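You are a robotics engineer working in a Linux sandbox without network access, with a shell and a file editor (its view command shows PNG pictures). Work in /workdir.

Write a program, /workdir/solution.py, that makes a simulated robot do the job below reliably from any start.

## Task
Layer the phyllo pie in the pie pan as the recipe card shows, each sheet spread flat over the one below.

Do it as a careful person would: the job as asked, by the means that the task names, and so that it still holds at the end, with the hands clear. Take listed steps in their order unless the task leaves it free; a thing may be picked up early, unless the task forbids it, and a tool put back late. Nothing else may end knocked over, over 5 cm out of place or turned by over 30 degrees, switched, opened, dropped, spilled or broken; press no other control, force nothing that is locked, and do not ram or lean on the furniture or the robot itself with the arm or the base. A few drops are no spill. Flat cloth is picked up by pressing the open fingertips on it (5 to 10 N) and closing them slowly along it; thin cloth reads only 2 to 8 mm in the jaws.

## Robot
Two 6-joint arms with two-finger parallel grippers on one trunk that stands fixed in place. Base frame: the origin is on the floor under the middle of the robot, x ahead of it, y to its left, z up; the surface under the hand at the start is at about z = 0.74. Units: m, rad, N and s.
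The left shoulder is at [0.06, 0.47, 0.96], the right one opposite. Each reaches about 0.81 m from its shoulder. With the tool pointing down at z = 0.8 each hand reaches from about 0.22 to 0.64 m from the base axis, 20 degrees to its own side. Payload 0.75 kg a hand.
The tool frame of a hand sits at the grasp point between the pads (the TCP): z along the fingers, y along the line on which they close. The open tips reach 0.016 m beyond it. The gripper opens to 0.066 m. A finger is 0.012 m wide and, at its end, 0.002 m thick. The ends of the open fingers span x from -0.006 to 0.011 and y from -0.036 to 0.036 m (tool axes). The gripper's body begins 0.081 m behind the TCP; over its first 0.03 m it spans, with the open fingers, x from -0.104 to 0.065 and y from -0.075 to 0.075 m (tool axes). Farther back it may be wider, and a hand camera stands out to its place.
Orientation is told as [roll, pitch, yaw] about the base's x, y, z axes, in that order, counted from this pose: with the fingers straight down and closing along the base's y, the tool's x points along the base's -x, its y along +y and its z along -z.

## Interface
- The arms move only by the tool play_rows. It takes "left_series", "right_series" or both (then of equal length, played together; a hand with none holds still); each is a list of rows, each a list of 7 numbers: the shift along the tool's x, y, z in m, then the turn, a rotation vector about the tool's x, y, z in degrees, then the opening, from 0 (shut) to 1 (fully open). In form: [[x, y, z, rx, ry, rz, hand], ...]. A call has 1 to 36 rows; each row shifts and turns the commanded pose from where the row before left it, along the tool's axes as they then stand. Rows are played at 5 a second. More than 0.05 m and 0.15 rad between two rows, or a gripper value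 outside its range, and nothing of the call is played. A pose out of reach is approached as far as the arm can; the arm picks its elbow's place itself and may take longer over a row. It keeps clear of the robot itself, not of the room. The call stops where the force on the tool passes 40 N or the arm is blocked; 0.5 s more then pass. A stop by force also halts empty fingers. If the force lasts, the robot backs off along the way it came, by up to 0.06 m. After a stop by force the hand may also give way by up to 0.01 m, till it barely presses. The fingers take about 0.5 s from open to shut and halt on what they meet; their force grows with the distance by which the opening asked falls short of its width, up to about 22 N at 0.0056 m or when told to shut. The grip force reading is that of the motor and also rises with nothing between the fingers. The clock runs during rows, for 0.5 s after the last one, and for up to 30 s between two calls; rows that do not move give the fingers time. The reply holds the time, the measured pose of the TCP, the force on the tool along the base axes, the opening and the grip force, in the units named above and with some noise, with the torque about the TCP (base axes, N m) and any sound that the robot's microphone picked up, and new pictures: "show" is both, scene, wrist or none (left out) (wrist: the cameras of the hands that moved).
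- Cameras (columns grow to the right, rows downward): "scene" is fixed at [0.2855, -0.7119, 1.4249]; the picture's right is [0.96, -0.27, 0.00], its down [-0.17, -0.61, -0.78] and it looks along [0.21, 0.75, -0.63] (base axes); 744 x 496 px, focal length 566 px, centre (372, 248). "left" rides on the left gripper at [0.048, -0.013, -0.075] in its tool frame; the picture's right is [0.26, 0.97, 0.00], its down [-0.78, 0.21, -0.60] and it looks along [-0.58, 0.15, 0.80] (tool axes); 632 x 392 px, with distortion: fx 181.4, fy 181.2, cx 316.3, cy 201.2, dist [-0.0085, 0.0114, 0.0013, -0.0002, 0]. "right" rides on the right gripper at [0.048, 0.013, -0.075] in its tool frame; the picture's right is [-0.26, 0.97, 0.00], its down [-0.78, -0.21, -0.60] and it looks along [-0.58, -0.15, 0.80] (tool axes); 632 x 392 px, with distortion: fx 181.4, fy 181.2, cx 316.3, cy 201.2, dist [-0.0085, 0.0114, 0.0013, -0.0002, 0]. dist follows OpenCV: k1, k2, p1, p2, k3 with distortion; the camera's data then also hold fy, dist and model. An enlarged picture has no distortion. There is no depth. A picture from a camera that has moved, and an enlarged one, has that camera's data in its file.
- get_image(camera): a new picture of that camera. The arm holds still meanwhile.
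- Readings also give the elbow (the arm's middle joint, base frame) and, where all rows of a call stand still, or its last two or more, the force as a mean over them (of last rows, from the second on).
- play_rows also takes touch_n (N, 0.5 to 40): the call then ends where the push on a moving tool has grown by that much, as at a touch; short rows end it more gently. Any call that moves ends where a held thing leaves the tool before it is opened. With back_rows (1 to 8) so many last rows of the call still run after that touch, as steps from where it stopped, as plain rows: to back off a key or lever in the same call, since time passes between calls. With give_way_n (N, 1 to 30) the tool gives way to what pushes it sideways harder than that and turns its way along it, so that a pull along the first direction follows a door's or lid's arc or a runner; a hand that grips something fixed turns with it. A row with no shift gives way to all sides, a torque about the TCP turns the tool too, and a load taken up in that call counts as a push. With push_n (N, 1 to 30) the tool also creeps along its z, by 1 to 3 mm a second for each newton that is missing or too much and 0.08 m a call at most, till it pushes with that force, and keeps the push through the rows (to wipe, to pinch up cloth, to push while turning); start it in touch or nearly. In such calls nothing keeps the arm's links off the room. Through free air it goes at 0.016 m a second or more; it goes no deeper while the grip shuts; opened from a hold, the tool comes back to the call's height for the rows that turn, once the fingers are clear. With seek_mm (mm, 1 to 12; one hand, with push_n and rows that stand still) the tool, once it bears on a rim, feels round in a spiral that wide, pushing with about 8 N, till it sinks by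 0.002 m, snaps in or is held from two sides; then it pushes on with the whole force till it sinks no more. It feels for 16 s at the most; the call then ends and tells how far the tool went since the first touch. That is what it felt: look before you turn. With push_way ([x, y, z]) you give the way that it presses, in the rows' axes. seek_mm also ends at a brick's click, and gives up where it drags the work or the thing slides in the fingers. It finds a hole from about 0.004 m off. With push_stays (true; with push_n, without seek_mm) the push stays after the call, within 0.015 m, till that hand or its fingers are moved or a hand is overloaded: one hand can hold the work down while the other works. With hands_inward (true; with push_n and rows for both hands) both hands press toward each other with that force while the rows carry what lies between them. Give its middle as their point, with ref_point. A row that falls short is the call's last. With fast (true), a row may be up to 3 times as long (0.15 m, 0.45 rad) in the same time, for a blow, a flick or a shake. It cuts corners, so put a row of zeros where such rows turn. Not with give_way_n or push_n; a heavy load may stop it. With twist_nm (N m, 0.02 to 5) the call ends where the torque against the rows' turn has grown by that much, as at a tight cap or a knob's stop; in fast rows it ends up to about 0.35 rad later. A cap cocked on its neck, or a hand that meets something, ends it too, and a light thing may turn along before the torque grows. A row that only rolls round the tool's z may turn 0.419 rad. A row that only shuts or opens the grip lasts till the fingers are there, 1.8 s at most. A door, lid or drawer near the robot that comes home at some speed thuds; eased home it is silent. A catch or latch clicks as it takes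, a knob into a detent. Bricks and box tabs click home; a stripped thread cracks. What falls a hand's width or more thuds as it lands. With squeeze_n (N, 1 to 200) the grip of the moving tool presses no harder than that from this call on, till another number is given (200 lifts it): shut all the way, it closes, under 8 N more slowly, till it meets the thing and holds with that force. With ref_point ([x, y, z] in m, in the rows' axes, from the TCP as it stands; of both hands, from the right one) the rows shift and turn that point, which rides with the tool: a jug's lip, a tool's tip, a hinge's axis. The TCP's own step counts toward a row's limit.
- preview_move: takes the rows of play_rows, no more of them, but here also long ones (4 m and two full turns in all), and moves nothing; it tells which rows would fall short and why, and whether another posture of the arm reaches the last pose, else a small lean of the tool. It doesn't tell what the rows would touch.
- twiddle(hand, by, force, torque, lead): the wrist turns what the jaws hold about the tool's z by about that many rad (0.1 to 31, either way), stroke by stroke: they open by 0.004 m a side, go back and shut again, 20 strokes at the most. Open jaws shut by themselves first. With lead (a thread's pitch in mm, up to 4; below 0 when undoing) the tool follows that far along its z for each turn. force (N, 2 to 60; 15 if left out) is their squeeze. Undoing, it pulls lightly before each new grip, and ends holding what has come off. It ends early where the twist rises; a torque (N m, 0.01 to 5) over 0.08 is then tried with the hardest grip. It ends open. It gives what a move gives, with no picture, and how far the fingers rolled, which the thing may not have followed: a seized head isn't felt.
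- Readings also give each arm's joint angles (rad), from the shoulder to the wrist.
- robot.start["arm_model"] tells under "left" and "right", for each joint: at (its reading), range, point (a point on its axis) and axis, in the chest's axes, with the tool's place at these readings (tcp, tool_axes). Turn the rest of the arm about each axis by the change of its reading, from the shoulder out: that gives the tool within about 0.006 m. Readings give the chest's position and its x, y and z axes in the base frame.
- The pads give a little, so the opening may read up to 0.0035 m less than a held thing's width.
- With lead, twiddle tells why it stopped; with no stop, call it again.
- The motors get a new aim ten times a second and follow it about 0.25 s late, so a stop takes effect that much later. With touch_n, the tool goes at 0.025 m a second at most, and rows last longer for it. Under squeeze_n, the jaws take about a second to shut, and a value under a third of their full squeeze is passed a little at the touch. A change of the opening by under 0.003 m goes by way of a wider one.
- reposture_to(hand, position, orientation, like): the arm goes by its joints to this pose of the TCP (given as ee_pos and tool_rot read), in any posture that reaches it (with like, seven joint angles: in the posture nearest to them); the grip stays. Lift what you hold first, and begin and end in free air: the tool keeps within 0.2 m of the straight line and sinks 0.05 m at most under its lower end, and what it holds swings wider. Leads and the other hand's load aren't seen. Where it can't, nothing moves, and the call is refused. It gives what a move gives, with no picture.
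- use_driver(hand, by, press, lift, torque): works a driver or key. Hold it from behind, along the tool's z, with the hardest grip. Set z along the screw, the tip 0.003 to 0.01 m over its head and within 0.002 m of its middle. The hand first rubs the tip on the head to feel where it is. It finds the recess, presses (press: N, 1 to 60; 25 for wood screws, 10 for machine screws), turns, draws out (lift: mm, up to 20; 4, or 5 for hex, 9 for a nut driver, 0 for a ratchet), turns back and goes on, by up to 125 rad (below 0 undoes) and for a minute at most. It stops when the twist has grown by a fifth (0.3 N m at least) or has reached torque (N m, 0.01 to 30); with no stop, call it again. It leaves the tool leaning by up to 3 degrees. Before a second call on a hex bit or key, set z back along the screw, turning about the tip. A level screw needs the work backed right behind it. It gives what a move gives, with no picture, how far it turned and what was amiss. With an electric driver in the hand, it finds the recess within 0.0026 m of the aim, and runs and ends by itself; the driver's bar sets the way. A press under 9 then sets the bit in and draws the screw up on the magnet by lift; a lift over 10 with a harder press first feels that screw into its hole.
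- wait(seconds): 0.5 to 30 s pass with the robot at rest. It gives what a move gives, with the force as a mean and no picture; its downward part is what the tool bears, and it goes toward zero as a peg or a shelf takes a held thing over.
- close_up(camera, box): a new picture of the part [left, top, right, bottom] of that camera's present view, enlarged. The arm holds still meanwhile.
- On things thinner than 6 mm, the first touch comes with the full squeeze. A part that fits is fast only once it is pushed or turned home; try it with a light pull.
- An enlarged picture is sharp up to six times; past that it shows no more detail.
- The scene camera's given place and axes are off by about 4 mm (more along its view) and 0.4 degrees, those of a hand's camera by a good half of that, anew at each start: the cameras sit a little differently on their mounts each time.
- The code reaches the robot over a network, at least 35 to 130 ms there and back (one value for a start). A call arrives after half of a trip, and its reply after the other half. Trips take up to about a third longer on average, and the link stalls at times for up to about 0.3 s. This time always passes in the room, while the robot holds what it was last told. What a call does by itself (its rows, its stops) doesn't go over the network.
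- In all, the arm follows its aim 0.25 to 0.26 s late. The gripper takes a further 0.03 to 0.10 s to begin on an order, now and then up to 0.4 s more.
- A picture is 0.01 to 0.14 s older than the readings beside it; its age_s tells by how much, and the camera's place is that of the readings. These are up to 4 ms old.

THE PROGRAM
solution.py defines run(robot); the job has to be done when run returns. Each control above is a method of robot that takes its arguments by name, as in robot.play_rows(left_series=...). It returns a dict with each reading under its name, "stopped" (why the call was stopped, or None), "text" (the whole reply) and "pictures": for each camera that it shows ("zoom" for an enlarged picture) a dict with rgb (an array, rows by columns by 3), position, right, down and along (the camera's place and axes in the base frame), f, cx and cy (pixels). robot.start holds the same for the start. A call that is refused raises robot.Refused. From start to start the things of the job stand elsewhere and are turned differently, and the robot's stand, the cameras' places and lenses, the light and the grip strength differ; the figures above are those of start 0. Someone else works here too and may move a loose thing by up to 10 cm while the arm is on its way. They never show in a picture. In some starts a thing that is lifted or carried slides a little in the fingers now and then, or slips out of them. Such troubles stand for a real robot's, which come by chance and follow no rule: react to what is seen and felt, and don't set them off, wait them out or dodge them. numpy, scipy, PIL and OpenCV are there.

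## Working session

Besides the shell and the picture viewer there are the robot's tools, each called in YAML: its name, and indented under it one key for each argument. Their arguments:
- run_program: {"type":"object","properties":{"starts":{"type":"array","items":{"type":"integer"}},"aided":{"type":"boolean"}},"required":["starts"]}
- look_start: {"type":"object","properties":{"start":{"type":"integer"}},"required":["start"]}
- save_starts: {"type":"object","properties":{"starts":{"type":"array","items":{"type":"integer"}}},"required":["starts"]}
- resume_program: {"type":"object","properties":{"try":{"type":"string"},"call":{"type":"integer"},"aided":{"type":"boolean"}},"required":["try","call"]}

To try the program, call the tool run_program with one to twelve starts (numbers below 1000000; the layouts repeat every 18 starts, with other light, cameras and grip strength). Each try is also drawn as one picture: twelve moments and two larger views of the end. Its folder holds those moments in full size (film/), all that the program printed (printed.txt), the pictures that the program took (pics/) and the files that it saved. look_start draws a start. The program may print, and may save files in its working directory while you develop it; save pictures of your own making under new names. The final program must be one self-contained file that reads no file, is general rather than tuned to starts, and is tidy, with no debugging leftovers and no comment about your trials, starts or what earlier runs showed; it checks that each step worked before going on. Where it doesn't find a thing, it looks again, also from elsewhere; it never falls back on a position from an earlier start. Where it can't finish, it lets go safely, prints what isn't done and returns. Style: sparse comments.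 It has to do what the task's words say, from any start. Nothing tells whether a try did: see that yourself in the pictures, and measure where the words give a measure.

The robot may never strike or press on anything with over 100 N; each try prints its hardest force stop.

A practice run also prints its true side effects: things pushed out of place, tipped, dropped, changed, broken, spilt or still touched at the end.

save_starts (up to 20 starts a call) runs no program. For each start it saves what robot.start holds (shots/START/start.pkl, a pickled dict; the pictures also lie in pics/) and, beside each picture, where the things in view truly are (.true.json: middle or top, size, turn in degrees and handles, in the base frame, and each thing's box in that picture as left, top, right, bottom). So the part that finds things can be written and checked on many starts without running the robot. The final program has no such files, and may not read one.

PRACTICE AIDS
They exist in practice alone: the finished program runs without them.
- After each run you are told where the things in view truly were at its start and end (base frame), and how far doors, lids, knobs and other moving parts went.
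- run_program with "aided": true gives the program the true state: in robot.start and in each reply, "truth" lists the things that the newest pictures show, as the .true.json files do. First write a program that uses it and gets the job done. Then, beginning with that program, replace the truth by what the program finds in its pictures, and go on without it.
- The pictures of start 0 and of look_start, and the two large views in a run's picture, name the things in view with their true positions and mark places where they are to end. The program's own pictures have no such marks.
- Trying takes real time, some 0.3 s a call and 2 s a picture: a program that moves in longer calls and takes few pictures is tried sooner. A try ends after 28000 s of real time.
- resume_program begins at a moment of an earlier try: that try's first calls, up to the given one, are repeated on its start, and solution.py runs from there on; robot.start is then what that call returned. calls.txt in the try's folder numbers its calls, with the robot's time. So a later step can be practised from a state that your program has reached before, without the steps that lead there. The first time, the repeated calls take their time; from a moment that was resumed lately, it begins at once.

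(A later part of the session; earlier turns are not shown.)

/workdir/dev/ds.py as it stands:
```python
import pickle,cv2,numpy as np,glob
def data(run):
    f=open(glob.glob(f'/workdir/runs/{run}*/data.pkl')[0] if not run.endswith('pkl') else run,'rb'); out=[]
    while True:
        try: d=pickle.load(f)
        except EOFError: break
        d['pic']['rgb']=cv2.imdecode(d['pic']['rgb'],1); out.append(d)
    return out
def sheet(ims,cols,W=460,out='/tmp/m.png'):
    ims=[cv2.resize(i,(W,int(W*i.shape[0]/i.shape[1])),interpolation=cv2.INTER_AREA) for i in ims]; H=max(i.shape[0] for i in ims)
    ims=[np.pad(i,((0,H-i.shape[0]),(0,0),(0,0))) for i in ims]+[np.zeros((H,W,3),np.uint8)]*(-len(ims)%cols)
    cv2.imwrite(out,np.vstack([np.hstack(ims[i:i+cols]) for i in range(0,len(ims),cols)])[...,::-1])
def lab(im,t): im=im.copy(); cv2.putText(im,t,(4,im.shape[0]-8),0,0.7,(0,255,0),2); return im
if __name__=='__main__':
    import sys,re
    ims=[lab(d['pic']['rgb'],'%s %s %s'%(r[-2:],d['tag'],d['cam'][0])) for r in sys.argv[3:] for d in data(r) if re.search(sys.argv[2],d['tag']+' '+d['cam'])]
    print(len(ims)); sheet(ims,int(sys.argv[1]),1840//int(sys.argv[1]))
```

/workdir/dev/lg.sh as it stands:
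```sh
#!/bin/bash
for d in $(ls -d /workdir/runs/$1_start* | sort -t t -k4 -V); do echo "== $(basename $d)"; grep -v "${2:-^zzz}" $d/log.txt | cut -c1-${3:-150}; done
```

run_program:
  starts: [48,42,43,41,39,44,46,49,50,51,52,53]
  aided: true

```text
start 48: the program ran to its end; ended at 283 s after 172 calls; force stops 0; side effects: none; picture: runs/030_start48/film.png
truly, at the start (base frame, m): half phyllo sheet middle [0.41, -0.205, 0.77], its own corners [[0.315, -0.09, 0.763], [0.271, -0.262, 0.763], [0.505, -0.321, 0.77], [0.549, -0.149, 0.77]], 100% lying open; half phyllo sheet middle [0.418, -0.171, 0.77], its own corners [[0.324, -0.056, 0.762], [0.28, -0.228, 0.763], [0.514, -0.287, 0.771], [0.558, -0.115, 0.77]], 100% lying open; half phyllo sheet middle [0.427, -0.137, 0.77], its own corners [[0.332, -0.022, 0.762], [0.288, -0.194, 0.764], [0.523, -0.254, 0.771], [0.566, -0.081, 0.77]], 100% lying open; butter pat middle [0.361, 0.54, 0.753], turned -16.0 degrees; butter pat middle [0.265, 0.289, 0.745], turned -98.0 degrees; feta slice middle [0.438, 0.557, 0.753], turned 153.0 degrees; feta slice middle [0.423, 0.345, 0.751], turned -144.0 degrees; pie pan middle [0.4, 0.123, 0.752], turned 90.0 degrees; dough board middle [0.438, -0.176, 0.755], turned -104.0 degrees; filling board middle [0.398, 0.458, 0.744], turned -76.0 degrees; recipe card middle [0.726, 0.161, 0.873], turned -84.0 degrees
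truly, at the end (base frame, m): half phyllo sheet middle [0.408, 0.136, 0.76], its own corners [[0.281, 0.214, 0.767], [0.295, 0.041, 0.747], [0.535, 0.061, 0.745], [0.522, 0.231, 0.755]], 100% lying open; half phyllo sheet middle [0.398, 0.132, 0.751], its own corners [[0.275, 0.211, 0.77], [0.284, 0.035, 0.747], [0.526, 0.053, 0.744], [0.513, 0.228, 0.754]], 100% lying open; half phyllo sheet middle [0.404, 0.139, 0.746], its own corners [[0.279, 0.206, 0.767], [0.3, 0.031, 0.745], [0.539, 0.074, 0.747], [0.507, 0.234, 0.77]], 100% lying open; pie pan middle [0.4, 0.123, 0.752], turned 90.0 degrees
The pie is layered.

start 42: the program ran to its end; ended at 282 s after 182 calls; force stops 0; side effects: none; picture: runs/030_start42/film.png
truly, at the start (base frame, m): half phyllo sheet middle [0.429, -0.298, 0.77], its own corners [[0.354, -0.169, 0.763], [0.284, -0.333, 0.763], [0.506, -0.428, 0.77], [0.576, -0.264, 0.77]], 100% lying open; half phyllo sheet middle [0.443, -0.266, 0.77], its own corners [[0.368, -0.137, 0.762], [0.297, -0.301, 0.763], [0.52, -0.396, 0.771], [0.59, -0.232, 0.77]], 100% lying open; half phyllo sheet middle [0.457, -0.234, 0.77], its own corners [[0.381, -0.105, 0.762], [0.311, -0.268, 0.764], [0.533, -0.364, 0.771], [0.603, -0.2, 0.77]], 100% lying open; butter pat middle [0.442, 0.459, 0.745], turned -168.0 degrees; butter pat middle [0.336, 0.234, 0.745], turned -144.0 degrees; feta slice middle [0.513, 0.338, 0.753], turned 178.0 degrees; feta slice middle [0.306, 0.332, 0.745], turned -75.0 degrees; pie pan middle [0.418, 0.052, 0.752], turned -89.0 degrees; filling board middle [0.511, 0.304, 0.744], turned -94.0 degrees; dough board middle [0.461, -0.274, 0.755], turned -113.0 degrees
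truly, at the end (base frame, m): half phyllo sheet middle [0.417, 0.064, 0.76], its own corners [[0.29, 0.14, 0.757], [0.306, -0.031, 0.745], [0.54, -0.014, 0.744], [0.529, 0.16, 0.744]], 100% lying open; half phyllo sheet middle [0.383, 0.062, 0.75], its own corners [[0.271, 0.146, 0.77], [0.278, -0.031, 0.759], [0.507, -0.02, 0.745], [0.5, 0.154, 0.744]], 98% lying open; half phyllo sheet middle [0.407, 0.044, 0.744], its own corners [[0.284, 0.129, 0.746], [0.288, -0.048, 0.744], [0.531, -0.042, 0.744], [0.526, 0.136, 0.744]], 100% lying open; feta slice middle [0.337, 0.052, 0.76], turned -93.0 degrees; pie pan middle [0.418, 0.052, 0.752], turned -89.0 degrees
The pie is layered.

start 43: the program ran to its end; ended at 312 s after 188 calls; force stops 0; side effects: none; picture: runs/030_start43/film.png
truly, at the start (base frame, m): half phyllo sheet middle [0.467, -0.316, 0.77], its own corners [[0.326, -0.266, 0.763], [0.378, -0.436, 0.763], [0.609, -0.366, 0.77], [0.558, -0.196, 0.77]], 100% lying open; half phyllo sheet middle [0.457, -0.283, 0.77], its own corners [[0.317, -0.232, 0.762], [0.367, -0.403, 0.763], [0.599, -0.333, 0.771], [0.548, -0.163, 0.77]], 100% lying open; half phyllo sheet middle [0.447, -0.249, 0.77], its own corners [[0.306, -0.199, 0.762], [0.357, -0.369, 0.764], [0.589, -0.299, 0.771], [0.538, -0.129, 0.77]], 100% lying open; butter pat middle [0.365, 0.248, 0.745], turned 52.0 degrees; butter pat middle [0.49, 0.256, 0.753], turned -131.0 degrees; feta slice middle [0.443, 0.485, 0.745], turned 97.0 degrees; feta slice middle [0.648, 0.344, 0.75], turned -1.0 degrees; pie pan middle [0.434, 0.039, 0.752], turned -84.0 degrees; filling board middle [0.524, 0.347, 0.744], turned -82.0 degrees; dough board middle [0.476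, -0.277, 0.755], turned -73.0 degrees
truly, at the end (base frame, m): half phyllo sheet middle [0.429, 0.046, 0.76], its own corners [[0.297, 0.105, 0.782], [0.331, -0.064, 0.745], [0.564, -0.014, 0.748], [0.528, 0.156, 0.745]], 100% lying open; half phyllo sheet middle [0.432, 0.052, 0.75], its own corners [[0.306, 0.121, 0.777], [0.324, -0.053, 0.747], [0.564, -0.019, 0.744], [0.54, 0.156, 0.744]], 100% lying open; half phyllo sheet middle [0.415, 0.051, 0.747], its own corners [[0.302, 0.122, 0.783], [0.302, -0.044, 0.757], [0.542, -0.029, 0.744], [0.528, 0.149, 0.744]], 100% lying open; pie pan middle [0.434, 0.039, 0.752], turned -84.0 degrees
The pie is layered.

start 41: the program ran to its end; ended at 267 s after 168 calls; force stops 0; side effects: none; picture: runs/030_start41/film.png
truly, at the start (base frame, m): half phyllo sheet middle [0.387, -0.363, 0.77], its own corners [[0.263, -0.279, 0.763], [0.27, -0.457, 0.763], [0.512, -0.447, 0.77], [0.504, -0.269, 0.77]], 100% lying open; half phyllo sheet middle [0.385, -0.328, 0.77], its own corners [[0.262, -0.244, 0.762], [0.269, -0.422, 0.763], [0.51, -0.412, 0.771], [0.503, -0.234, 0.77]], 100% lying open; half phyllo sheet middle [0.384, -0.293, 0.77], its own corners [[0.26, -0.209, 0.762], [0.267, -0.387, 0.764], [0.509, -0.377, 0.771], [0.501, -0.199, 0.77]], 100% lying open; butter pat middle [0.285, 0.137, 0.745], turned -105.0 degrees; butter pat middle [0.582, 0.34, 0.753], turned -33.0 degrees; feta slice middle [0.321, 0.291, 0.745], turned -64.0 degrees; feta slice middle [0.578, 0.145, 0.753], turned -166.0 degrees; pie pan middle [0.472, -0.051, 0.752], turned -90.0 degrees; dough board middle [0.405, -0.327, 0.755], turned -88.0 degrees; filling board middle [0.511, 0.243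, 0.744], turned -91.0 degrees
truly, at the end (base frame, m): half phyllo sheet middle [0.489, -0.041, 0.758], its own corners [[0.367, 0.043, 0.75], [0.37, -0.128, 0.745], [0.61, -0.126, 0.746], [0.605, 0.047, 0.744]], 99% lying open; half phyllo sheet middle [0.471, -0.063, 0.75], its own corners [[0.371, 0.047, 0.745], [0.335, -0.125, 0.744], [0.572, -0.166, 0.769], [0.607, -0.001, 0.745]], 100% lying open; half phyllo sheet middle [0.489, -0.042, 0.745], its own corners [[0.367, 0.046, 0.745], [0.367, -0.131, 0.744], [0.61, -0.131, 0.746], [0.61, 0.047, 0.744]], 100% lying open; pie pan middle [0.472, -0.051, 0.752], turned -90.0 degrees
The pie is layered.

start 39: the program ran to its end; ended at 266 s after 166 calls; force stops 0; side effects: none; picture: runs/030_start39/film.png
truly, at the start (base frame, m): half phyllo sheet middle [0.517, -0.382, 0.77], its own corners [[0.376, -0.333, 0.763], [0.429, -0.503, 0.763], [0.66, -0.431, 0.77], [0.607, -0.261, 0.77]], 100% lying open; half phyllo sheet middle [0.507, -0.349, 0.77], its own corners [[0.366, -0.299, 0.762], [0.418, -0.469, 0.763], [0.649, -0.398, 0.771], [0.597, -0.228, 0.77]], 100% lying open; half phyllo sheet middle [0.497, -0.315, 0.77], its own corners [[0.356, -0.266, 0.762], [0.408, -0.436, 0.764], [0.639, -0.364, 0.771], [0.586, -0.194, 0.77]], 100% lying open; butter pat middle [0.624, 0.325, 0.753], turned 116.0 degrees; butter pat middle [0.519, 0.259, 0.753], turned 132.0 degrees; feta slice middle [0.625, 0.245, 0.753], turned 126.0 degrees; feta slice middle [0.362, 0.304, 0.745], turned -155.0 degrees; pie pan middle [0.516, -0.031, 0.752], turned -88.0 degrees; dough board middle [0.526, -0.343, 0.755], turned -73.0 degrees; filling board middle [0.553, 0.24, 0.744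], turned -85.0 degrees
truly, at the end (base frame, m): half phyllo sheet middle [0.535, -0.029, 0.76], its own corners [[0.415, 0.054, 0.784], [0.418, -0.116, 0.744], [0.654, -0.116, 0.744], [0.655, 0.058, 0.759]], 100% lying open; half phyllo sheet middle [0.498, -0.032, 0.749], its own corners [[0.382, 0.063, 0.749], [0.377, -0.109, 0.76], [0.614, -0.127, 0.744], [0.623, 0.048, 0.745]], 100% lying open; half phyllo sheet middle [0.535, -0.022, 0.745], its own corners [[0.399, 0.042, 0.745], [0.432, -0.132, 0.744], [0.66, -0.087, 0.766], [0.636, 0.083, 0.762]], 100% lying open; feta slice middle [0.44, -0.03, 0.76], turned -179.0 degrees; pie pan middle [0.514, -0.032, 0.752], turned -87.0 degrees
The pie is layered.

start 44: the program ran to its end; ended at 272 s after 174 calls; force stops 0; side effects: none; picture: runs/030_start44/film.png
truly, at the start (base frame, m): half phyllo sheet middle [0.523, -0.358, 0.77], its own corners [[0.407, -0.262, 0.763], [0.397, -0.44, 0.763], [0.639, -0.454, 0.77], [0.649, -0.276, 0.77]], 100% lying open; half phyllo sheet middle [0.525, -0.323, 0.77], its own corners [[0.41, -0.227, 0.762], [0.399, -0.405, 0.763], [0.641, -0.419, 0.771], [0.651, -0.241, 0.77]], 100% lying open; half phyllo sheet middle [0.526, -0.288, 0.77], its own corners [[0.412, -0.192, 0.762], [0.401, -0.37, 0.764], [0.643, -0.384, 0.771], [0.653, -0.206, 0.77]], 100% lying open; butter pat middle [0.358, 0.191, 0.75], turned -44.0 degrees; butter pat middle [0.405, 0.131, 0.753], turned -3.0 degrees; feta slice middle [0.404, 0.354, 0.75], turned 81.0 degrees; feta slice middle [0.526, 0.308, 0.753], turned -128.0 degrees; pie pan middle [0.506, -0.039, 0.752], turned -92.0 degrees; dough board middle [0.545, -0.324, 0.755], turned -93.0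 degrees; filling board middle [0.469, 0.235, 0.744], turned -81.0 degrees
truly, at the end (base frame, m): half phyllo sheet middle [0.498, -0.04, 0.758], its own corners [[0.382, 0.051, 0.745], [0.374, -0.116, 0.745], [0.613, -0.13, 0.744], [0.62, 0.042, 0.744]], 99% lying open; half phyllo sheet middle [0.505, -0.054, 0.75], its own corners [[0.366, -0.008, 0.755], [0.419, -0.153, 0.785], [0.645, -0.1, 0.757], [0.593, 0.065, 0.75]], 100% lying open; half phyllo sheet middle [0.495, -0.046, 0.744], its own corners [[0.379, 0.05, 0.745], [0.368, -0.128, 0.744], [0.611, -0.142, 0.744], [0.621, 0.036, 0.744]], 100% lying open; pie pan middle [0.506, -0.039, 0.752], turned -92.0 degrees
The pie is layered.

start 46: the program ran to its end; ended at 330 s after 205 calls; force stops 0; side effects: none; picture: runs/030_start46/film.png
truly, at the start (base frame, m): half phyllo sheet middle [0.473, -0.261, 0.77], its own corners [[0.387, -0.138, 0.763], [0.33, -0.307, 0.763], [0.559, -0.385, 0.77], [0.616, -0.217, 0.77]], 100% lying open; half phyllo sheet middle [0.484, -0.228, 0.77], its own corners [[0.399, -0.105, 0.762], [0.341, -0.274, 0.763], [0.57, -0.352, 0.771], [0.628, -0.183, 0.77]], 100% lying open; half phyllo sheet middle [0.495, -0.195, 0.77], its own corners [[0.41, -0.072, 0.762], [0.352, -0.24, 0.764], [0.581, -0.319, 0.771], [0.639, -0.15, 0.77]], 100% lying open; butter pat middle [0.449, 0.283, 0.753], turned -161.0 degrees; butter pat middle [0.602, 0.287, 0.745], turned -123.0 degrees; feta slice middle [0.56, 0.393, 0.751], turned 132.0 degrees; feta slice middle [0.371, 0.487, 0.75], turned -51.0 degrees; pie pan middle [0.533, 0.085, 0.752], turned -97.0 degrees; filling board middle [0.441, 0.361, 0.744], turned -90.0 degrees; dough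 board middle [0.503, -0.235, 0.755], turned -109.0 degrees
truly, at the end (base frame, m): half phyllo sheet middle [0.525, 0.088, 0.756], its own corners [[0.417, 0.188, 0.745], [0.393, 0.023, 0.744], [0.634, -0.013, 0.745], [0.657, 0.154, 0.745]], 99% lying open; half phyllo sheet middle [0.528, 0.091, 0.749], its own corners [[0.406, 0.177, 0.748], [0.408, 0.003, 0.745], [0.65, 0.005, 0.744], [0.648, 0.179, 0.75]], 100% lying open; half phyllo sheet middle [0.524, 0.082, 0.744], its own corners [[0.409, 0.179, 0.744], [0.397, 0.001, 0.744], [0.64, -0.015, 0.744], [0.651, 0.163, 0.744]], 100% lying open; pie pan middle [0.533, 0.085, 0.752], turned -97.0 degrees
The pie is layered.

start 49: the program ran to its end; ended at 310 s after 187 calls; force stops 0; side effects: none; picture: runs/030_start49/film.png
truly, at the start (base frame, m): half phyllo sheet middle [0.479, -0.186, 0.77], its own corners [[0.339, -0.133, 0.763], [0.387, -0.304, 0.763], [0.62, -0.239, 0.77], [0.572, -0.067, 0.77]], 100% lying open; half phyllo sheet middle [0.47, -0.152, 0.77], its own corners [[0.33, -0.099, 0.762], [0.378, -0.27, 0.763], [0.611, -0.205, 0.771], [0.562, -0.033, 0.77]], 100% lying open; half phyllo sheet middle [0.46, -0.118, 0.77], its own corners [[0.32, -0.065, 0.762], [0.368, -0.237, 0.764], [0.601, -0.171, 0.771], [0.553, 0.0, 0.77]], 100% lying open; butter pat middle [0.391, 0.333, 0.753], turned -59.0 degrees; butter pat middle [0.378, 0.539, 0.749], turned 2.0 degrees; feta slice middle [0.311, 0.43, 0.753], turned 143.0 degrees; feta slice middle [0.435, 0.435, 0.753], turned -124.0 degrees; pie pan middle [0.45, 0.163, 0.752], turned -94.0 degrees; dough board middle [0.489, -0.147, 0.755], turned -74.0 degrees; filling board middle [0.372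, 0.422, 0.744], turned -91.0 degrees
truly, at the end (base frame, m): half phyllo sheet middle [0.443, 0.153, 0.76], its own corners [[0.347, 0.265, 0.751], [0.307, 0.097, 0.758], [0.538, 0.042, 0.766], [0.578, 0.208, 0.747]], 100% lying open; half phyllo sheet middle [0.43, 0.162, 0.749], its own corners [[0.321, 0.265, 0.744], [0.304, 0.092, 0.761], [0.539, 0.06, 0.744], [0.56, 0.234, 0.745]], 100% lying open; half phyllo sheet middle [0.471, 0.162, 0.745], its own corners [[0.345, 0.242, 0.744], [0.355, 0.066, 0.744], [0.592, 0.082, 0.768], [0.587, 0.258, 0.745]], 100% lying open; pie pan middle [0.45, 0.163, 0.752], turned -94.0 degrees
The pie is layered.

start 50: the program ran to its end; ended at 282 s after 185 calls; force stops 0; side effects: none; picture: runs/030_start50/film.png
truly, at the start (base frame, m): half phyllo sheet middle [0.446, -0.266, 0.77], its own corners [[0.336, -0.164, 0.763], [0.317, -0.341, 0.763], [0.557, -0.368, 0.77], [0.577, -0.191, 0.77]], 100% lying open; half phyllo sheet middle [0.45, -0.231, 0.77], its own corners [[0.34, -0.13, 0.762], [0.321, -0.306, 0.763], [0.561, -0.333, 0.771], [0.58, -0.156, 0.77]], 100% lying open; half phyllo sheet middle [0.454, -0.196, 0.77], its own corners [[0.344, -0.095, 0.762], [0.324, -0.272, 0.764], [0.565, -0.298, 0.771], [0.584, -0.121, 0.77]], 100% lying open; butter pat middle [0.394, 0.444, 0.745], turned 80.0 degrees; butter pat middle [0.581, 0.396, 0.753], turned 77.0 degrees; feta slice middle [0.667, 0.373, 0.752], turned 24.0 degrees; feta slice middle [0.436, 0.303, 0.75], turned -120.0 degrees; pie pan middle [0.509, 0.073, 0.752], turned -98.0 degrees; dough board middle [0.47, -0.233, 0.755], turned -96.0 degrees; filling board middle [0.56, 0.367, 0.744], turned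 -81.0 degrees
truly, at the end (base frame, m): half phyllo sheet middle [0.502, 0.071, 0.757], its own corners [[0.397, 0.174, 0.748], [0.369, 0.006, 0.746], [0.609, -0.031, 0.745], [0.63, 0.14, 0.745]], 100% lying open; half phyllo sheet middle [0.499, 0.07, 0.748], its own corners [[0.396, 0.179, 0.744], [0.364, 0.005, 0.745], [0.603, -0.038, 0.744], [0.634, 0.135, 0.744]], 100% lying open; half phyllo sheet middle [0.508, 0.069, 0.744], its own corners [[0.383, 0.153, 0.744], [0.391, -0.019, 0.758], [0.632, -0.016, 0.744], [0.626, 0.162, 0.744]], 100% lying open; pie pan middle [0.509, 0.073, 0.752], turned -98.0 degrees
The pie is layered.

start 51: the program ran to its end; ended at 267 s after 166 calls; force stops 0; side effects: none; picture: runs/030_start51/film.png
truly, at the start (base frame, m): half phyllo sheet middle [0.429, -0.299, 0.77], its own corners [[0.291, -0.24, 0.763], [0.333, -0.413, 0.763], [0.568, -0.357, 0.77], [0.526, -0.184, 0.77]], 100% lying open; half phyllo sheet middle [0.421, -0.265, 0.77], its own corners [[0.284, -0.206, 0.762], [0.324, -0.379, 0.763], [0.56, -0.323, 0.771], [0.518, -0.15, 0.77]], 100% lying open; half phyllo sheet middle [0.413, -0.231, 0.77], its own corners [[0.275, -0.172, 0.762], [0.316, -0.345, 0.764], [0.552, -0.289, 0.771], [0.51, -0.116, 0.77]], 100% lying open; butter pat middle [0.603, 0.35, 0.751], turned 75.0 degrees; butter pat middle [0.307, 0.343, 0.745], turned -123.0 degrees; feta slice middle [0.409, 0.363, 0.753], turned 157.0 degrees; feta slice middle [0.528, 0.264, 0.753], turned 94.0 degrees; pie pan middle [0.444, 0.071, 0.752], turned -94.0 degrees; dough board middle [0.44, -0.26, 0.755], turned -77.0 degrees; filling board middle [0.489, 0.357, 0.744], turned -115.0 degrees
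truly, at the end (base frame, m): half phyllo sheet middle [0.473, 0.096, 0.761], its own corners [[0.333, 0.143, 0.774], [0.386, -0.021, 0.745], [0.616, 0.05, 0.762], [0.558, 0.213, 0.747]], 100% lying open; half phyllo sheet middle [0.48, 0.104, 0.754], its own corners [[0.34, 0.156, 0.747], [0.388, -0.013, 0.745], [0.619, 0.051, 0.758], [0.569, 0.214, 0.74]], 100% lying open; half phyllo sheet middle [0.439, 0.066, 0.744], its own corners [[0.334, 0.173, 0.75], [0.303, 0.0, 0.744], [0.543, -0.043, 0.746], [0.574, 0.133, 0.744]], 100% lying open; feta slice middle [0.391, 0.074, 0.76], turned 86.0 degrees; pie pan middle [0.444, 0.071, 0.752], turned -94.0 degrees
The pie is layered.

start 52: the program ran to its end; ended at 473 s after 325 calls; force stops 0; side effects: none; picture: runs/030_start52/film.png
truly, at the start (base frame, m): half phyllo sheet middle [0.414, -0.272, 0.77], its own corners [[0.293, -0.184, 0.763], [0.294, -0.362, 0.763], [0.536, -0.361, 0.77], [0.535, -0.183, 0.77]], 100% lying open; half phyllo sheet middle [0.414, -0.237, 0.77], its own corners [[0.294, -0.149, 0.762], [0.294, -0.327, 0.763], [0.536, -0.326, 0.771], [0.535, -0.148, 0.77]], 100% lying open; half phyllo sheet middle [0.414, -0.202, 0.77], its own corners [[0.293, -0.114, 0.762], [0.294, -0.292, 0.764], [0.536, -0.291, 0.771], [0.535, -0.113, 0.77]], 100% lying open; butter pat middle [0.307, 0.503, 0.745], turned -55.0 degrees; butter pat middle [0.599, 0.248, 0.745], turned 128.0 degrees; feta slice middle [0.449, 0.488, 0.751], turned -121.0 degrees; feta slice middle [0.312, 0.26, 0.75], turned -107.0 degrees; pie pan middle [0.483, 0.081, 0.752], turned -88.0 degrees; dough board middle [0.434, -0.237, 0.755], turned -90.0 degrees; filling board middle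 [0.45, 0.37, 0.744], turned -90.0 degrees; recipe card middle [0.745, 0.09, 0.873], turned -90.0 degrees
truly, at the end (base frame, m): half phyllo sheet middle [0.457, 0.088, 0.761], its own corners [[0.332, 0.161, 0.77], [0.349, -0.016, 0.771], [0.589, 0.02, 0.76], [0.564, 0.189, 0.744]], 100% lying open; half phyllo sheet middle [0.41, -0.004, 0.76], its own corners [[0.33, 0.114, 0.777], [0.271, -0.052, 0.786], [0.498, -0.113, 0.74], [0.55, 0.044, 0.745]], 98% lying open; half phyllo sheet middle [0.448, 0.072, 0.747], its own corners [[0.33, 0.153, 0.772], [0.341, -0.023, 0.766], [0.574, -0.01, 0.744], [0.564, 0.168, 0.744]], 100% lying open; pie pan middle [0.483, 0.081, 0.752], turned -88.0 degrees
The pie is layered.

start 53: the program ran to its end; ended at 274 s after 168 calls; force stops 0; side effects: none; picture: runs/030_start53/film.png
truly, at the start (base frame, m): half phyllo sheet middle [0.418, -0.413, 0.77], its own corners [[0.307, -0.313, 0.763], [0.289, -0.49, 0.763], [0.53, -0.514, 0.77], [0.548, -0.337, 0.77]], 100% lying open; half phyllo sheet middle [0.422, -0.379, 0.77], its own corners [[0.311, -0.278, 0.762], [0.293, -0.455, 0.763], [0.533, -0.48, 0.771], [0.551, -0.302, 0.77]], 100% lying open; half phyllo sheet middle [0.425, -0.344, 0.77], its own corners [[0.315, -0.243, 0.762], [0.296, -0.42, 0.764], [0.537, -0.445, 0.771], [0.555, -0.268, 0.77]], 100% lying open; butter pat middle [0.504, 0.109, 0.749], turned 24.0 degrees; butter pat middle [0.353, 0.167, 0.745], turned -41.0 degrees; feta slice middle [0.483, 0.372, 0.75], turned 106.0 degrees; feta slice middle [0.616, 0.34, 0.75], turned -137.0 degrees; pie pan middle [0.412, -0.073, 0.752], turned -96.0 degrees; dough board middle [0.442, -0.381, 0.755], turned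 -96.0 degrees; filling board middle [0.519, 0.228, 0.744], turned -103.0 degrees; recipe card middle [0.774, -0.138, 0.873], turned -77.0 degrees
truly, at the end (base frame, m): half phyllo sheet middle [0.413, -0.074, 0.757], its own corners [[0.301, 0.021, 0.76], [0.288, -0.152, 0.745], [0.526, -0.167, 0.745], [0.536, 0.006, 0.745]], 100% lying open; half phyllo sheet middle [0.417, -0.071, 0.749], its own corners [[0.305, 0.028, 0.755], [0.289, -0.148, 0.744], [0.53, -0.169, 0.744], [0.544, 0.007, 0.745]], 100% lying open; half phyllo sheet middle [0.416, -0.076, 0.745], its own corners [[0.298, 0.012, 0.76], [0.294, -0.165, 0.744], [0.537, -0.165, 0.744], [0.537, 0.013, 0.744]], 100% lying open; pie pan middle [0.412, -0.073, 0.752], turned -96.0 degrees
The pie is layered.
```

```bash
cd /workdir && dev/lg.sh 030 '^room\|^end\|The pie' 130; python dev/lay.py 030 | grep moved
```

```text
== 030_start39
sheet r+1 c  8 s-10,40 g-2,40 e-18,40 w1.6-1.6 => open 1.00 short -7 mid 18,8 yaw 8 z [ 1  0 24 21] f1.00
butter t0 c-2 pitch 70 w 33.5 => PUT [-55   0   5] tilt 0
   look b OK sup 0.45 err 15,1,0 pan 2,0,-0 tw [-0.1 -2.  -0.3] sh [3 2 3]
   look b OK sup 0.47 err 17,1,-11 pan 3,0,-1 tw [ 0.4 -2.5  0.1] sh [1 1 4]
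butter t0 c2 pitch 45 w 32.5 => PUT [40 11  5] tilt 0
sheet r+1 c  7 s-18,40 g-10,40 e-26,35 w1.6-1.6 => open 1.00 short 0 mid -11,-350 yaw 15 z [19 19 26 26] f1.00
feta t0 c-2 pitch 70 w 41.6 => PUT [-76  -8  16] tilt 2
   look f OK sup 0.55 err 22,6,-0 pan 3,1,-1 tw [-1.4 -2.7 -2.5] sh [3 1 0]
feta t0 c7 pitch 45 w 43.2 => PUT [41 10 16] tilt 0
sheet r+1 c  8 s-18,40 g-10,40 e-26,35 w2.0-2.0 => open 1.00 short -5 mid 22,1 yaw -3 z [40  0  0 15] f1.00
== 030_start41
sheet r+1 c 70 s-90,51 g46,73 e6,40 w1.7-1.7 => open 1.00 short -1 mid 17,9 yaw 0 z [3 0 4 0] f1.00
   look b OK sup 0.58 err 2,4,-0 pan 1,-5,-2 tw [-1.1  1.2 -4.2] sh [2 3 2]
butter t0 c-2 pitch 70 w 33.0 => PUT [-51  -3   5] tilt 0
butter t0 c0 pitch 52 w 33.0 => PUT [42  9  5] tilt 0
sheet r+1 c 70 s-82,58 g38,73 e-2,35 w1.7-1.7 => open 1.00 short -5 mid -2,-10 yaw -11 z [ 3  0 26  1] f1.00
feta t0 c-2 pitch 70 w 39.9 => PUT [-56   4  16] tilt 0
feta t0 c-0 pitch 52 w 40.6 => PUT [50 18 16] tilt 0
sheet r+1 c 72 s-82,58 g38,73 e-2,30 w1.6-1.6 => open 0.99 short -6 mid 16,10 yaw 1 z [6 1 2 0] f1.00
== 030_start42
sheet r+1 c 26 s14,35 g22,30 e62,58 w1.9-1.8 => open 1.00 short 0 mid -11,-8 yaw 1 z [1 0 0 0] f1.00
butter t0 c-3 pitch 90 w 33.0 => PUT [-49   2   5] tilt 0
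butter t0 c-3 pitch 90 w 33.1 => PUT [52  2  5] tilt 0
sheet l+1 c 19 s-66,45 g-66,40 e-42,45 w1.7-1.7 => open 1.00 short -3 mid 3,12 yaw 4 z [3 1 0 2] f1.00
   look f BAD sup 0.02 err 13,48,0 pan -1,0,0 tw [-1.5 -0.  -2.1] sh [-1  1  0]
feta t0 MISSED w 66.0
  OUTLOOK 1
  OUTLOOK 1
feta t0 c-3 pitch 90 w 39.9 => PUT [-80   1  16] tilt 1
  OUTLOOK 1
feta t0 c-3 pitch 80 w 40.5 => PUT [50 -2 16] tilt 0
sheet l+1 c 13 s-50,40 g-66,35 e-42,45 w1.6-1.6 => open 1.00 short -7 mid -2,12 yaw 3 z [13  1  0  0] f1.00
== 030_start43
sheet r+1 c 27 s-58,51 g-10,40 e-10,65 w1.7-1.8 => open 1.00 short -14 mid -12,10 yaw 0 z [42  1  0  1] f1.00
   look b OK sup 0.53 err -5,2,-1 pan -3,0,-0 tw [-4.9  6.2  2.9] sh [ 1 -2 -3]
   look b BAD sup 0.00 err -5,-65,0 pan -3,0,-0 tw [-2.4  4.   2. ] sh [ 0 -2  0]
butter t0 MISSED w 65.6
  OUTLOOK 1
  OUTLOOK 1
butter t0 c-3 pitch 90 w 32.6 => PUT [-47   6   5] tilt 0
  OUTLOOK 1
butter t0 c-3 pitch 80 w 32.1 => PUT [47  3  5] tilt 0
sheet r+1 c 26 s-58,45 g-10,40 e-10,65 w1.3-1.3 => open 1.00 short -6 mid 0,12 yaw 2 z [33  5  0  0] f1.00
feta t0 c-3 pitch 90 w 41.1 => PUT [-50   6  16] tilt 0
   look f OK sup 0.57 err 5,1,1 pan -2,0,-0 tw [2.1 2.4 0.1] sh [-1  0 -2]
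feta t9 c16 pitch 59 w 37.7 => PUT [42  3 16] tilt 0
sheet r+1 c 21 s-2,51 g-2,45 e-2,58 w1.6-1.6 => open 1.00 short -5 mid -3,7 yaw 6 z [38  1  4  1] f1.00
== 030_start44
sheet r+1 c  5 s-10,40 g-10,40 e-10,40 w1.6-1.6 => open 1.00 short 0 mid -11,-7 yaw -2 z [1 0 0 0] f1.00
  OUTLOOK 1
butter t12 c-2 pitch 69 w 33.0 => PUT [-56   4   5] tilt 0
   look b OK sup 0.51 err 1,-5,0 pan 5,4,1 tw [ 1.3 -0.2  1.2] sh [-1  1  3]
butter t0 c1 pitch 45 w 32.9 => PUT [48 12  5] tilt 0
sheet r+1 c  4 s-18,35 g-10,35 e-10,35 w1.6-1.6 => open 1.00 short -1 mid -2,1 yaw 4 z [4 1 0 0] f1.00
feta t0 c2 pitch 45 w 38.2 => PUT [51  5 16] tilt 0
feta t0 c14 pitch 60 w 38.8 => PUT [-43 -19  16] tilt 1
sheet r+1 c  4 s-18,35 g-10,35 e-10,35 w1.8-1.8 => open 0.99 short -10 mid -9,0 yaw -1 z [1 1 0 0] f1.00
== 030_start46
sheet l-1 c  6 s-10,40 g6,30 e22,40 w1.0-0.9 => open 1.00 short 0 mid -9,0 yaw 5 z [0 0 0 0] f1.00
   look b BAD sup 0.00 err -39,-26,4 pan 0,7,1 tw [-0.9 -1.9  1.8] sh [-2  3  3]
butter t0 MISSED w 66.3
  OUTLOOK 1
  OUTLOOK 1
butter t0 c-3 pitch 90 w 32.1 => PUT [-52   3   5] tilt 0
  OUTLOOK 1
butter t0 c-2 pitch 70 w 32.6 => PUT [47  4  5] tilt 0
sheet l-1 c  5 s-10,35 g-2,30 e14,35 w1.7-1.7 => open 1.00 short -4 mid -6,6 yaw 8 z [6 1 0 6] f1.00
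   MSG 127 31close stopped in row 6 (left hand): the held thing left the tool; the commanded pose is now the measured one stopped 
feta t7 MISSED w 29.0
  OUTLOOK 1
  OUTLOOK 1
feta t7 c-3 pitch 86 w 40.1 => PUT [-47   3  16] tilt 0
  OUTLOOK 1
feta t7 c-2 pitch 70 w 38.9 => PUT [51  2 16] tilt 0
sheet l+1 c  8 s-58,40 g-58,35 e-50,40 w1.6-1.6 => open 0.99 short -11 mid -8,2 yaw -1 z [1 0 1 1] f1.00
== 030_start48
sheet l-1 c 31 s6,51 g-34,51 e-18,73 w1.9-1.9 => open 1.00 short -10 mid 5,12 yaw 11 z [23  0  5 28] f1.00
butter t0 c-3 pitch 90 w 32.8 => PUT [-51  -1   5] tilt 0
butter t0 c-3 pitch 90 w 32.5 => PUT [53  2  5] tilt 0
sheet l+1 c 12 s-74,58 g-74,45 e-58,35 w1.7-1.7 => open 1.00 short -2 mid -1,2 yaw -2 z [25  6  0  2] f1.00
feta t7 c-3 pitch 87 w 40.0 => PUT [-51  -1  16] tilt 0
feta t0 c-3 pitch 90 w 37.4 => PUT [48 12 16] tilt 1
sheet l+1 c  6 s-66,40 g-82,30 e-66,30 w1.7-1.6 => open 1.00 short -7 mid 8,14 yaw 4 z [23  3  1 11] f1.00
== 030_start49
sheet l-1 c 18 s-18,58 g-18,40 e-34,51 w1.7-1.7 => open 1.00 short -6 mid 20,0 yaw 8 z [ 9  0 24  1] f1.00
   MSG 45 11close stopped in row 5 (left hand): the held thing left the tool; the commanded pose is now the measured one stopped i
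butter t14 MISSED w 22.9
  OUTLOOK 1
  OUTLOOK 1
butter t0 c-3 pitch 90 w 32.5 => PUT [39  0  5] tilt 0
  OUTLOOK 1
butter t15 c-3 pitch 81 w 33.4 => PUT [-53   3   5] tilt 0
sheet l+1 c 15 s-58,51 g-58,58 e-74,40 w1.5-1.5 => open 1.00 short -5 mid -7,-13 yaw -11 z [ 8 13 22  3] f1.00
feta t0 c-3 pitch 90 w 42.4 => PUT [-61  10  16] tilt 1
feta t0 c-3 pitch 90 w 40.2 => PUT [49 -2 16] tilt 0
sheet l+1 c 13 s-66,45 g-74,45 e-90,35 w1.3-1.3 => open 1.00 short -6 mid -7,-10 yaw -10 z [ 7 14 22  3] f1.00
== 030_start50
sheet l-1 c  7 s-2,45 g-10,40 e-10,40 w1.7-1.7 => open 1.00 short -3 mid 0,-3 yaw 9 z [ 0 15  0  0] f1.00
butter t0 c-3 pitch 90 w 32.8 => PUT [-47   8   5] tilt 0
butter t0 c-2 pitch 70 w 32.3 => PUT [49  5  5] tilt 0
sheet l+1 c  8 s-74,40 g-66,40 e-66,35 w1.6-1.6 => open 1.00 short -2 mid -11,-4 yaw -2 z [0 0 0 1] f1.00
feta t6 c-3 pitch 88 w 40.9 => PUT [-41   7  16] tilt 0
   MSG 128 31close stopped in row 6 (left hand): the held thing left the tool; the commanded pose is now the measured one stopped 
feta t12 MISSED w 28.4
  OUTLOOK 1
   look f OK sup 0.45 err 13,4,-0 pan 4,7,0 tw [-0.9  5.8  2.5] sh [-1  1 -3]
  OUTLOOK 1
feta t11 c19 pitch 45 w 40.7 => PUT [46 10 16] tilt 0
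sheet l+1 c  8 s-58,45 g-66,40 e-66,35 w1.7-1.7 => open 1.00 short -7 mid -8,-2 yaw -1 z [4 2 1 1] f1.00
== 030_start51
sheet l+1 c 47 s-90,51 g-90,40 e-106,40 w1.6-1.6 => open 1.00 short -1 mid -7,-6 yaw -6 z [7 0 1 0] f1.00
butter t19 c-3 pitch 87 w 32.6 => PUT [53  4  5] tilt 0
butter t0 c-3 pitch 90 w 32.7 => PUT [-52   1   5] tilt 0
sheet r+1 c 60 s-74,58 g62,65 e14,35 w1.5-1.5 => open 1.00 short -9 mid 33,32 yaw 19 z [ 4  2 13 -4] f1.00
feta t0 c-3 pitch 90 w 38.5 => PUT [48  4 16] tilt 0
feta t0 c-3 pitch 90 w 39.3 => PUT [-53  -1  16] tilt 0
sheet r+1 c 58 s-74,51 g14,51 e6,35 w1.5-1.5 => open 1.00 short -9 mid 27,27 yaw 21 z [30  1 18  3] f0.99
== 030_start52
sheet l+1 c 13 s-58,51 g-66,51 e-58,40 w2.0-2.0 => open 1.00 short -8 mid -27,-7 yaw 2 z [25 20  0  0] f1.00
   look b BAD sup 0.00 err -56,-13,7 pan 6,2,-2 tw [ 2.9 -1.5 -2.3] sh [2 0 1]
butter t0 MISSED w 65.6
  OUTLOOK 1
   look b OK sup 0.58 err -1,-4,3 pan -1,0,-1 tw [-0.2 -0.9 -0. ] sh [1 1 2]
  OUTLOOK 2
butter t0 c52 pitch 80 w 32.8 => PUT [-53  -9   5] tilt 0
  OUTLOOK 2
butter t0 c-2 pitch 70 w 32.6 => PUT [59 -1  5] tilt 0
sheet MISSED
  OUTLOOK 2
  OUTLOOK 2
sheet l+1 c 11 s-50,45 g-74,45 e-66,35 w0.7-0.6 => open 1.00 short -12 mid -35,-38 yaw -17 z [ 7 53  8 10] f0.99
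  OUTLOOK 2
feta t11 c-3 pitch 90 w 41.5 => PUT [-84 -39  16] tilt 1
  OUTLOOK 2
feta t8 c-2 pitch 69 w 40.4 => PUT [51 -8 16] tilt 0
   look s OK sup 0.51 err 11,81,-0 pan 12,-1,-1 tw [-3.4  2.5  3.3] sh [-7  2 -1]
   look s BAD sup 0.35 err 4,81,-1 pan 10,-1,-1 tw [-3.6  2.4  3.2] sh [0 1 0]
sheet MISSED
  OUTLOOK 1
   look s OK sup 0.55 err 13,80,-1 pan 12,-1,-1 tw [-3.3  2.6  3.5] sh [-7  2 -1]
   look s BAD sup 0.40 err 6,80,-1 pan 10,-1,-1 tw [-3.6  2.6  3.6] sh [ 0  1 -1]
sheet MISSED
  OUTLOOK 2
   look s BAD sup 0.40 err 9,81,-1 pan 14,-2,-1 tw [-4.   2.7  3.7] sh [-8  2 -1]
sheet MISSED
  OUTLOOK 3
   look s OK sup 0.59 err 12,82,-1 pan 14,-2,0 tw [-3.8  2.2  3.7] sh [-7  2 -1]
   look s BAD sup 0.38 err 6,81,-0 pan 12,-1,-0 tw [-3.9  2.   3.3] sh [0 1 0]
sheet MISSED
sheet l+1 c 16 s-58,45 g-74,45 e-66,30 w1.4-1.4 => open 1.00 short -6 mid -24,8 yaw 6 z [26 27 16  0] f1.00
== 030_start53
sheet r+1 c  7 s-34,51 g-26,45 e-26,45 w1.6-1.6 => open 1.00 short -1 mid 7,5 yaw 4 z [15  0  0  0] f1.00
butter t0 c-2 pitch 70 w 32.6 => PUT [-54  -3   5] tilt 0
   look b OK sup 0.58 err 7,-11,-4 pan -1,-5,-1 tw [2.  1.6 4.7] sh [-2 -4  2]
butter t11 c-1 pitch 60 w 33.1 => PUT [42  8  5] tilt 0
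sheet r+1 c  9 s-42,45 g-34,40 e-34,51 w1.7-1.7 => open 1.00 short -2 mid 4,3 yaw 1 z [12  1  0  1] f1.00
feta t7 c-2 pitch 69 w 42.1 => PUT [-53   5  16] tilt 0
feta t7 c-1 pitch 60 w 39.3 => PUT [45  1 16] tilt 0
sheet r+1 c  8 s-42,45 g-34,40 e-34,45 w1.6-1.6 => open 1.00 short -6 mid 1,0 yaw 2 z [16  1  1  1] f1.00
start39 07survey L0 [18  8  8] | 23survey L1 [8 5 4] | 28survey(118) moved L1 [-19  -4   2] | 32survey(135) moved L1 [-16  -1  -5] | 39survey L2 [22  1 -3]
start42 07survey L0 [-11  -8   1] | 23survey L1 [ 3 12  4] | 32survey(130) moved L1 [-28  11   1] | 43survey L2 [-2 12  3]
start44 07survey L0 [-11  -7  -2] | 23survey L1 [-2  1  4] | 32survey(143) moved L1 [  0 -10  17] | 39survey L2 [-9  0 -1]
start48 07survey L0 [ 5 12 11] | 23survey L1 [-1  2 -2] | 32survey(141) moved L1 [0 8 4] | 39survey L2 [ 8 14  4]
start49 07survey L0 [20  0  8] | 27survey L1 [ -7 -13 -11] | 32survey(139) moved L1 [-19  -2  -4] | 43survey L2 [ -7 -10 -10]
start51 07survey L0 [-7 -6 -6] | 23survey L2 [33 32 19] | 23survey L2 [33 32 19] | 38drag(158) moved L2 [30 26 22]
start52 07survey L0 [-27  -7   2] | 32survey L2 [-35 -38 -17] | 32survey L2 [-35 -38 -17] | 66drag(317) moved L2 [-23   8   8]
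start53 07survey L0 [7 5 4] | 12survey(52) moved L0 [10  1  7] | 23survey L1 [4 3 1] | 39survey L2 [1 0 2]
```

```bash
cd /workdir; ls start0/pics; python dev/ds.py 4 '2[0-9]drag|3[0-9]drag|2[3-9]survey right|3[0-3]survey right' 030_start52; grep -n "close\|drag" runs/030_start52/rows.txt | sed -n '/ 2[0-9]close/,/3[0-9]survey/p' | head -0; grep -E "^[0-9]+ (2[1-9]|3[0-1])" runs/030_start52/rows.txt | cut -c1-110; grep "^room" runs/030_start5[12]/log.txt
```

```text
000_left.json
000_left.png
000_right.json
000_right.png
000_scene.json
000_scene.png
13
98 21survey r 1 t153.6 p [ 246 -240 1246] F [-1 -3 -5] w 0.1 gf 23.2 ask 0.00 
100 21survey l 1 t155.8 p [ 245  239 1246] F [-2  3 -5] w 0.1 gf 0.0 ask 0.00 
106 23close l 7 t165.5 p [ 295 -132  849] F [ 0 -1  3] w 66.0 gf 0.2 ask 1.00 
108 24close l 4 t168.2 p [ 313 -120  811] F [-2  7  2] w 66.0 gf 0.1 ask 1.00 
110 25close l 2 t170.2 p [ 310 -112  783] F [-1  1  2] w 66.0 gf 0.0 ask 1.00 
111 25close l 5 t171.8 p [ 329 -148  790] F [-2  7  2] w 66.0 gf 0.1 ask 1.00 
112 25close l 13 t175.1 p [ 327 -131  800] F [ 3 -8 -4] w 0.0 gf 23.7 ask 0.00 
113 25close l 2 t176.1 p [ 326 -131  800] F [ 4 -8 -3] w 0.0 gf 24.3 ask 0.00 
114 25close l 6 t177.9 p [ 322 -105  818] F [ 4 -7 -3] w 20.2 gf 0.0 ask 0.30 
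115 25close l 7 t179.9 p [ 324 -106  923] F [ 0 -1 -3] w 20.2 gf 0.0 ask 0.30 
117 26survey r 1 t181.7 p [ 222 -286 1284] F [ 0  0 -2] w 0.1 gf 23.7 ask 0.00 
119 26survey l 1 t185.9 p [ 221  286 1285] F [ 1  0 -2] w 0.0 gf 4.2 ask 0.00 
123 26survey l 1 t188.9 p [ 241  328 1197] F [ 1 -2  3] w 0.0 gf 4.3 ask 0.00 
125 26survey r 1 t191.0 p [ 240 -329 1197] F [2 2 3] w 0.1 gf 23.3 ask 0.00 
131 28close l 7 t200.9 p [ 297 -131  847] F [-1  0  2] w 65.8 gf 0.0 ask 1.00 
133 29close l 4 t203.6 p [ 314 -121  810] F [-2  6  2] w 65.8 gf 0.0 ask 1.00 
135 30close l 2 t205.5 p [ 308 -113  784] F [ 0 -2  2] w 65.8 gf 0.0 ask 1.00 
136 30close l 5 t207.1 p [ 330 -148  789] F [-2  8  2] w 65.8 gf 0.2 ask 1.00 
137 30close l 13 t210.3 p [ 327 -130  799] F [ 4 -7  0] w 0.7 gf 33.2 ask 0.00 
138 30close l 2 t211.4 p [ 327 -130  799] F [ 4 -8  0] w 0.7 gf 33.1 ask 0.00 
140 31drag l 20 t216.1 p [479 -29 895] F [ 8 -6 -2] w 0.7 gf 33.0 ask 0.00 
142 31drag l 19 t220.9 p [501 134 890] F [ 6 -2 -3] w 0.6 gf 32.7 ask 0.00 
144 31drag l 12 t224.0 p [418 169 830] F [ 2 -1  2] w 0.6 gf 32.6 ask 0.00 
146 31drag l 4 t225.6 p [386 168 794] F [2 0 2] w 0.6 gf 31.9 ask 0.00 
148 31drag l 6 t227.5 p [378 195 814] F [ 4 -2 -4] w 19.1 gf 0.0 ask 0.30 
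150 31drag l 7 t229.7 p [378 194 916] F [ 0  1 -3] w 19.1 gf 0.0 ask 0.30 
runs/030_start51/log.txt:room pan -2,10,-0 board ? mat ?
runs/030_start52/log.txt:room pan -29,-6,-3 board ? mat ?
```

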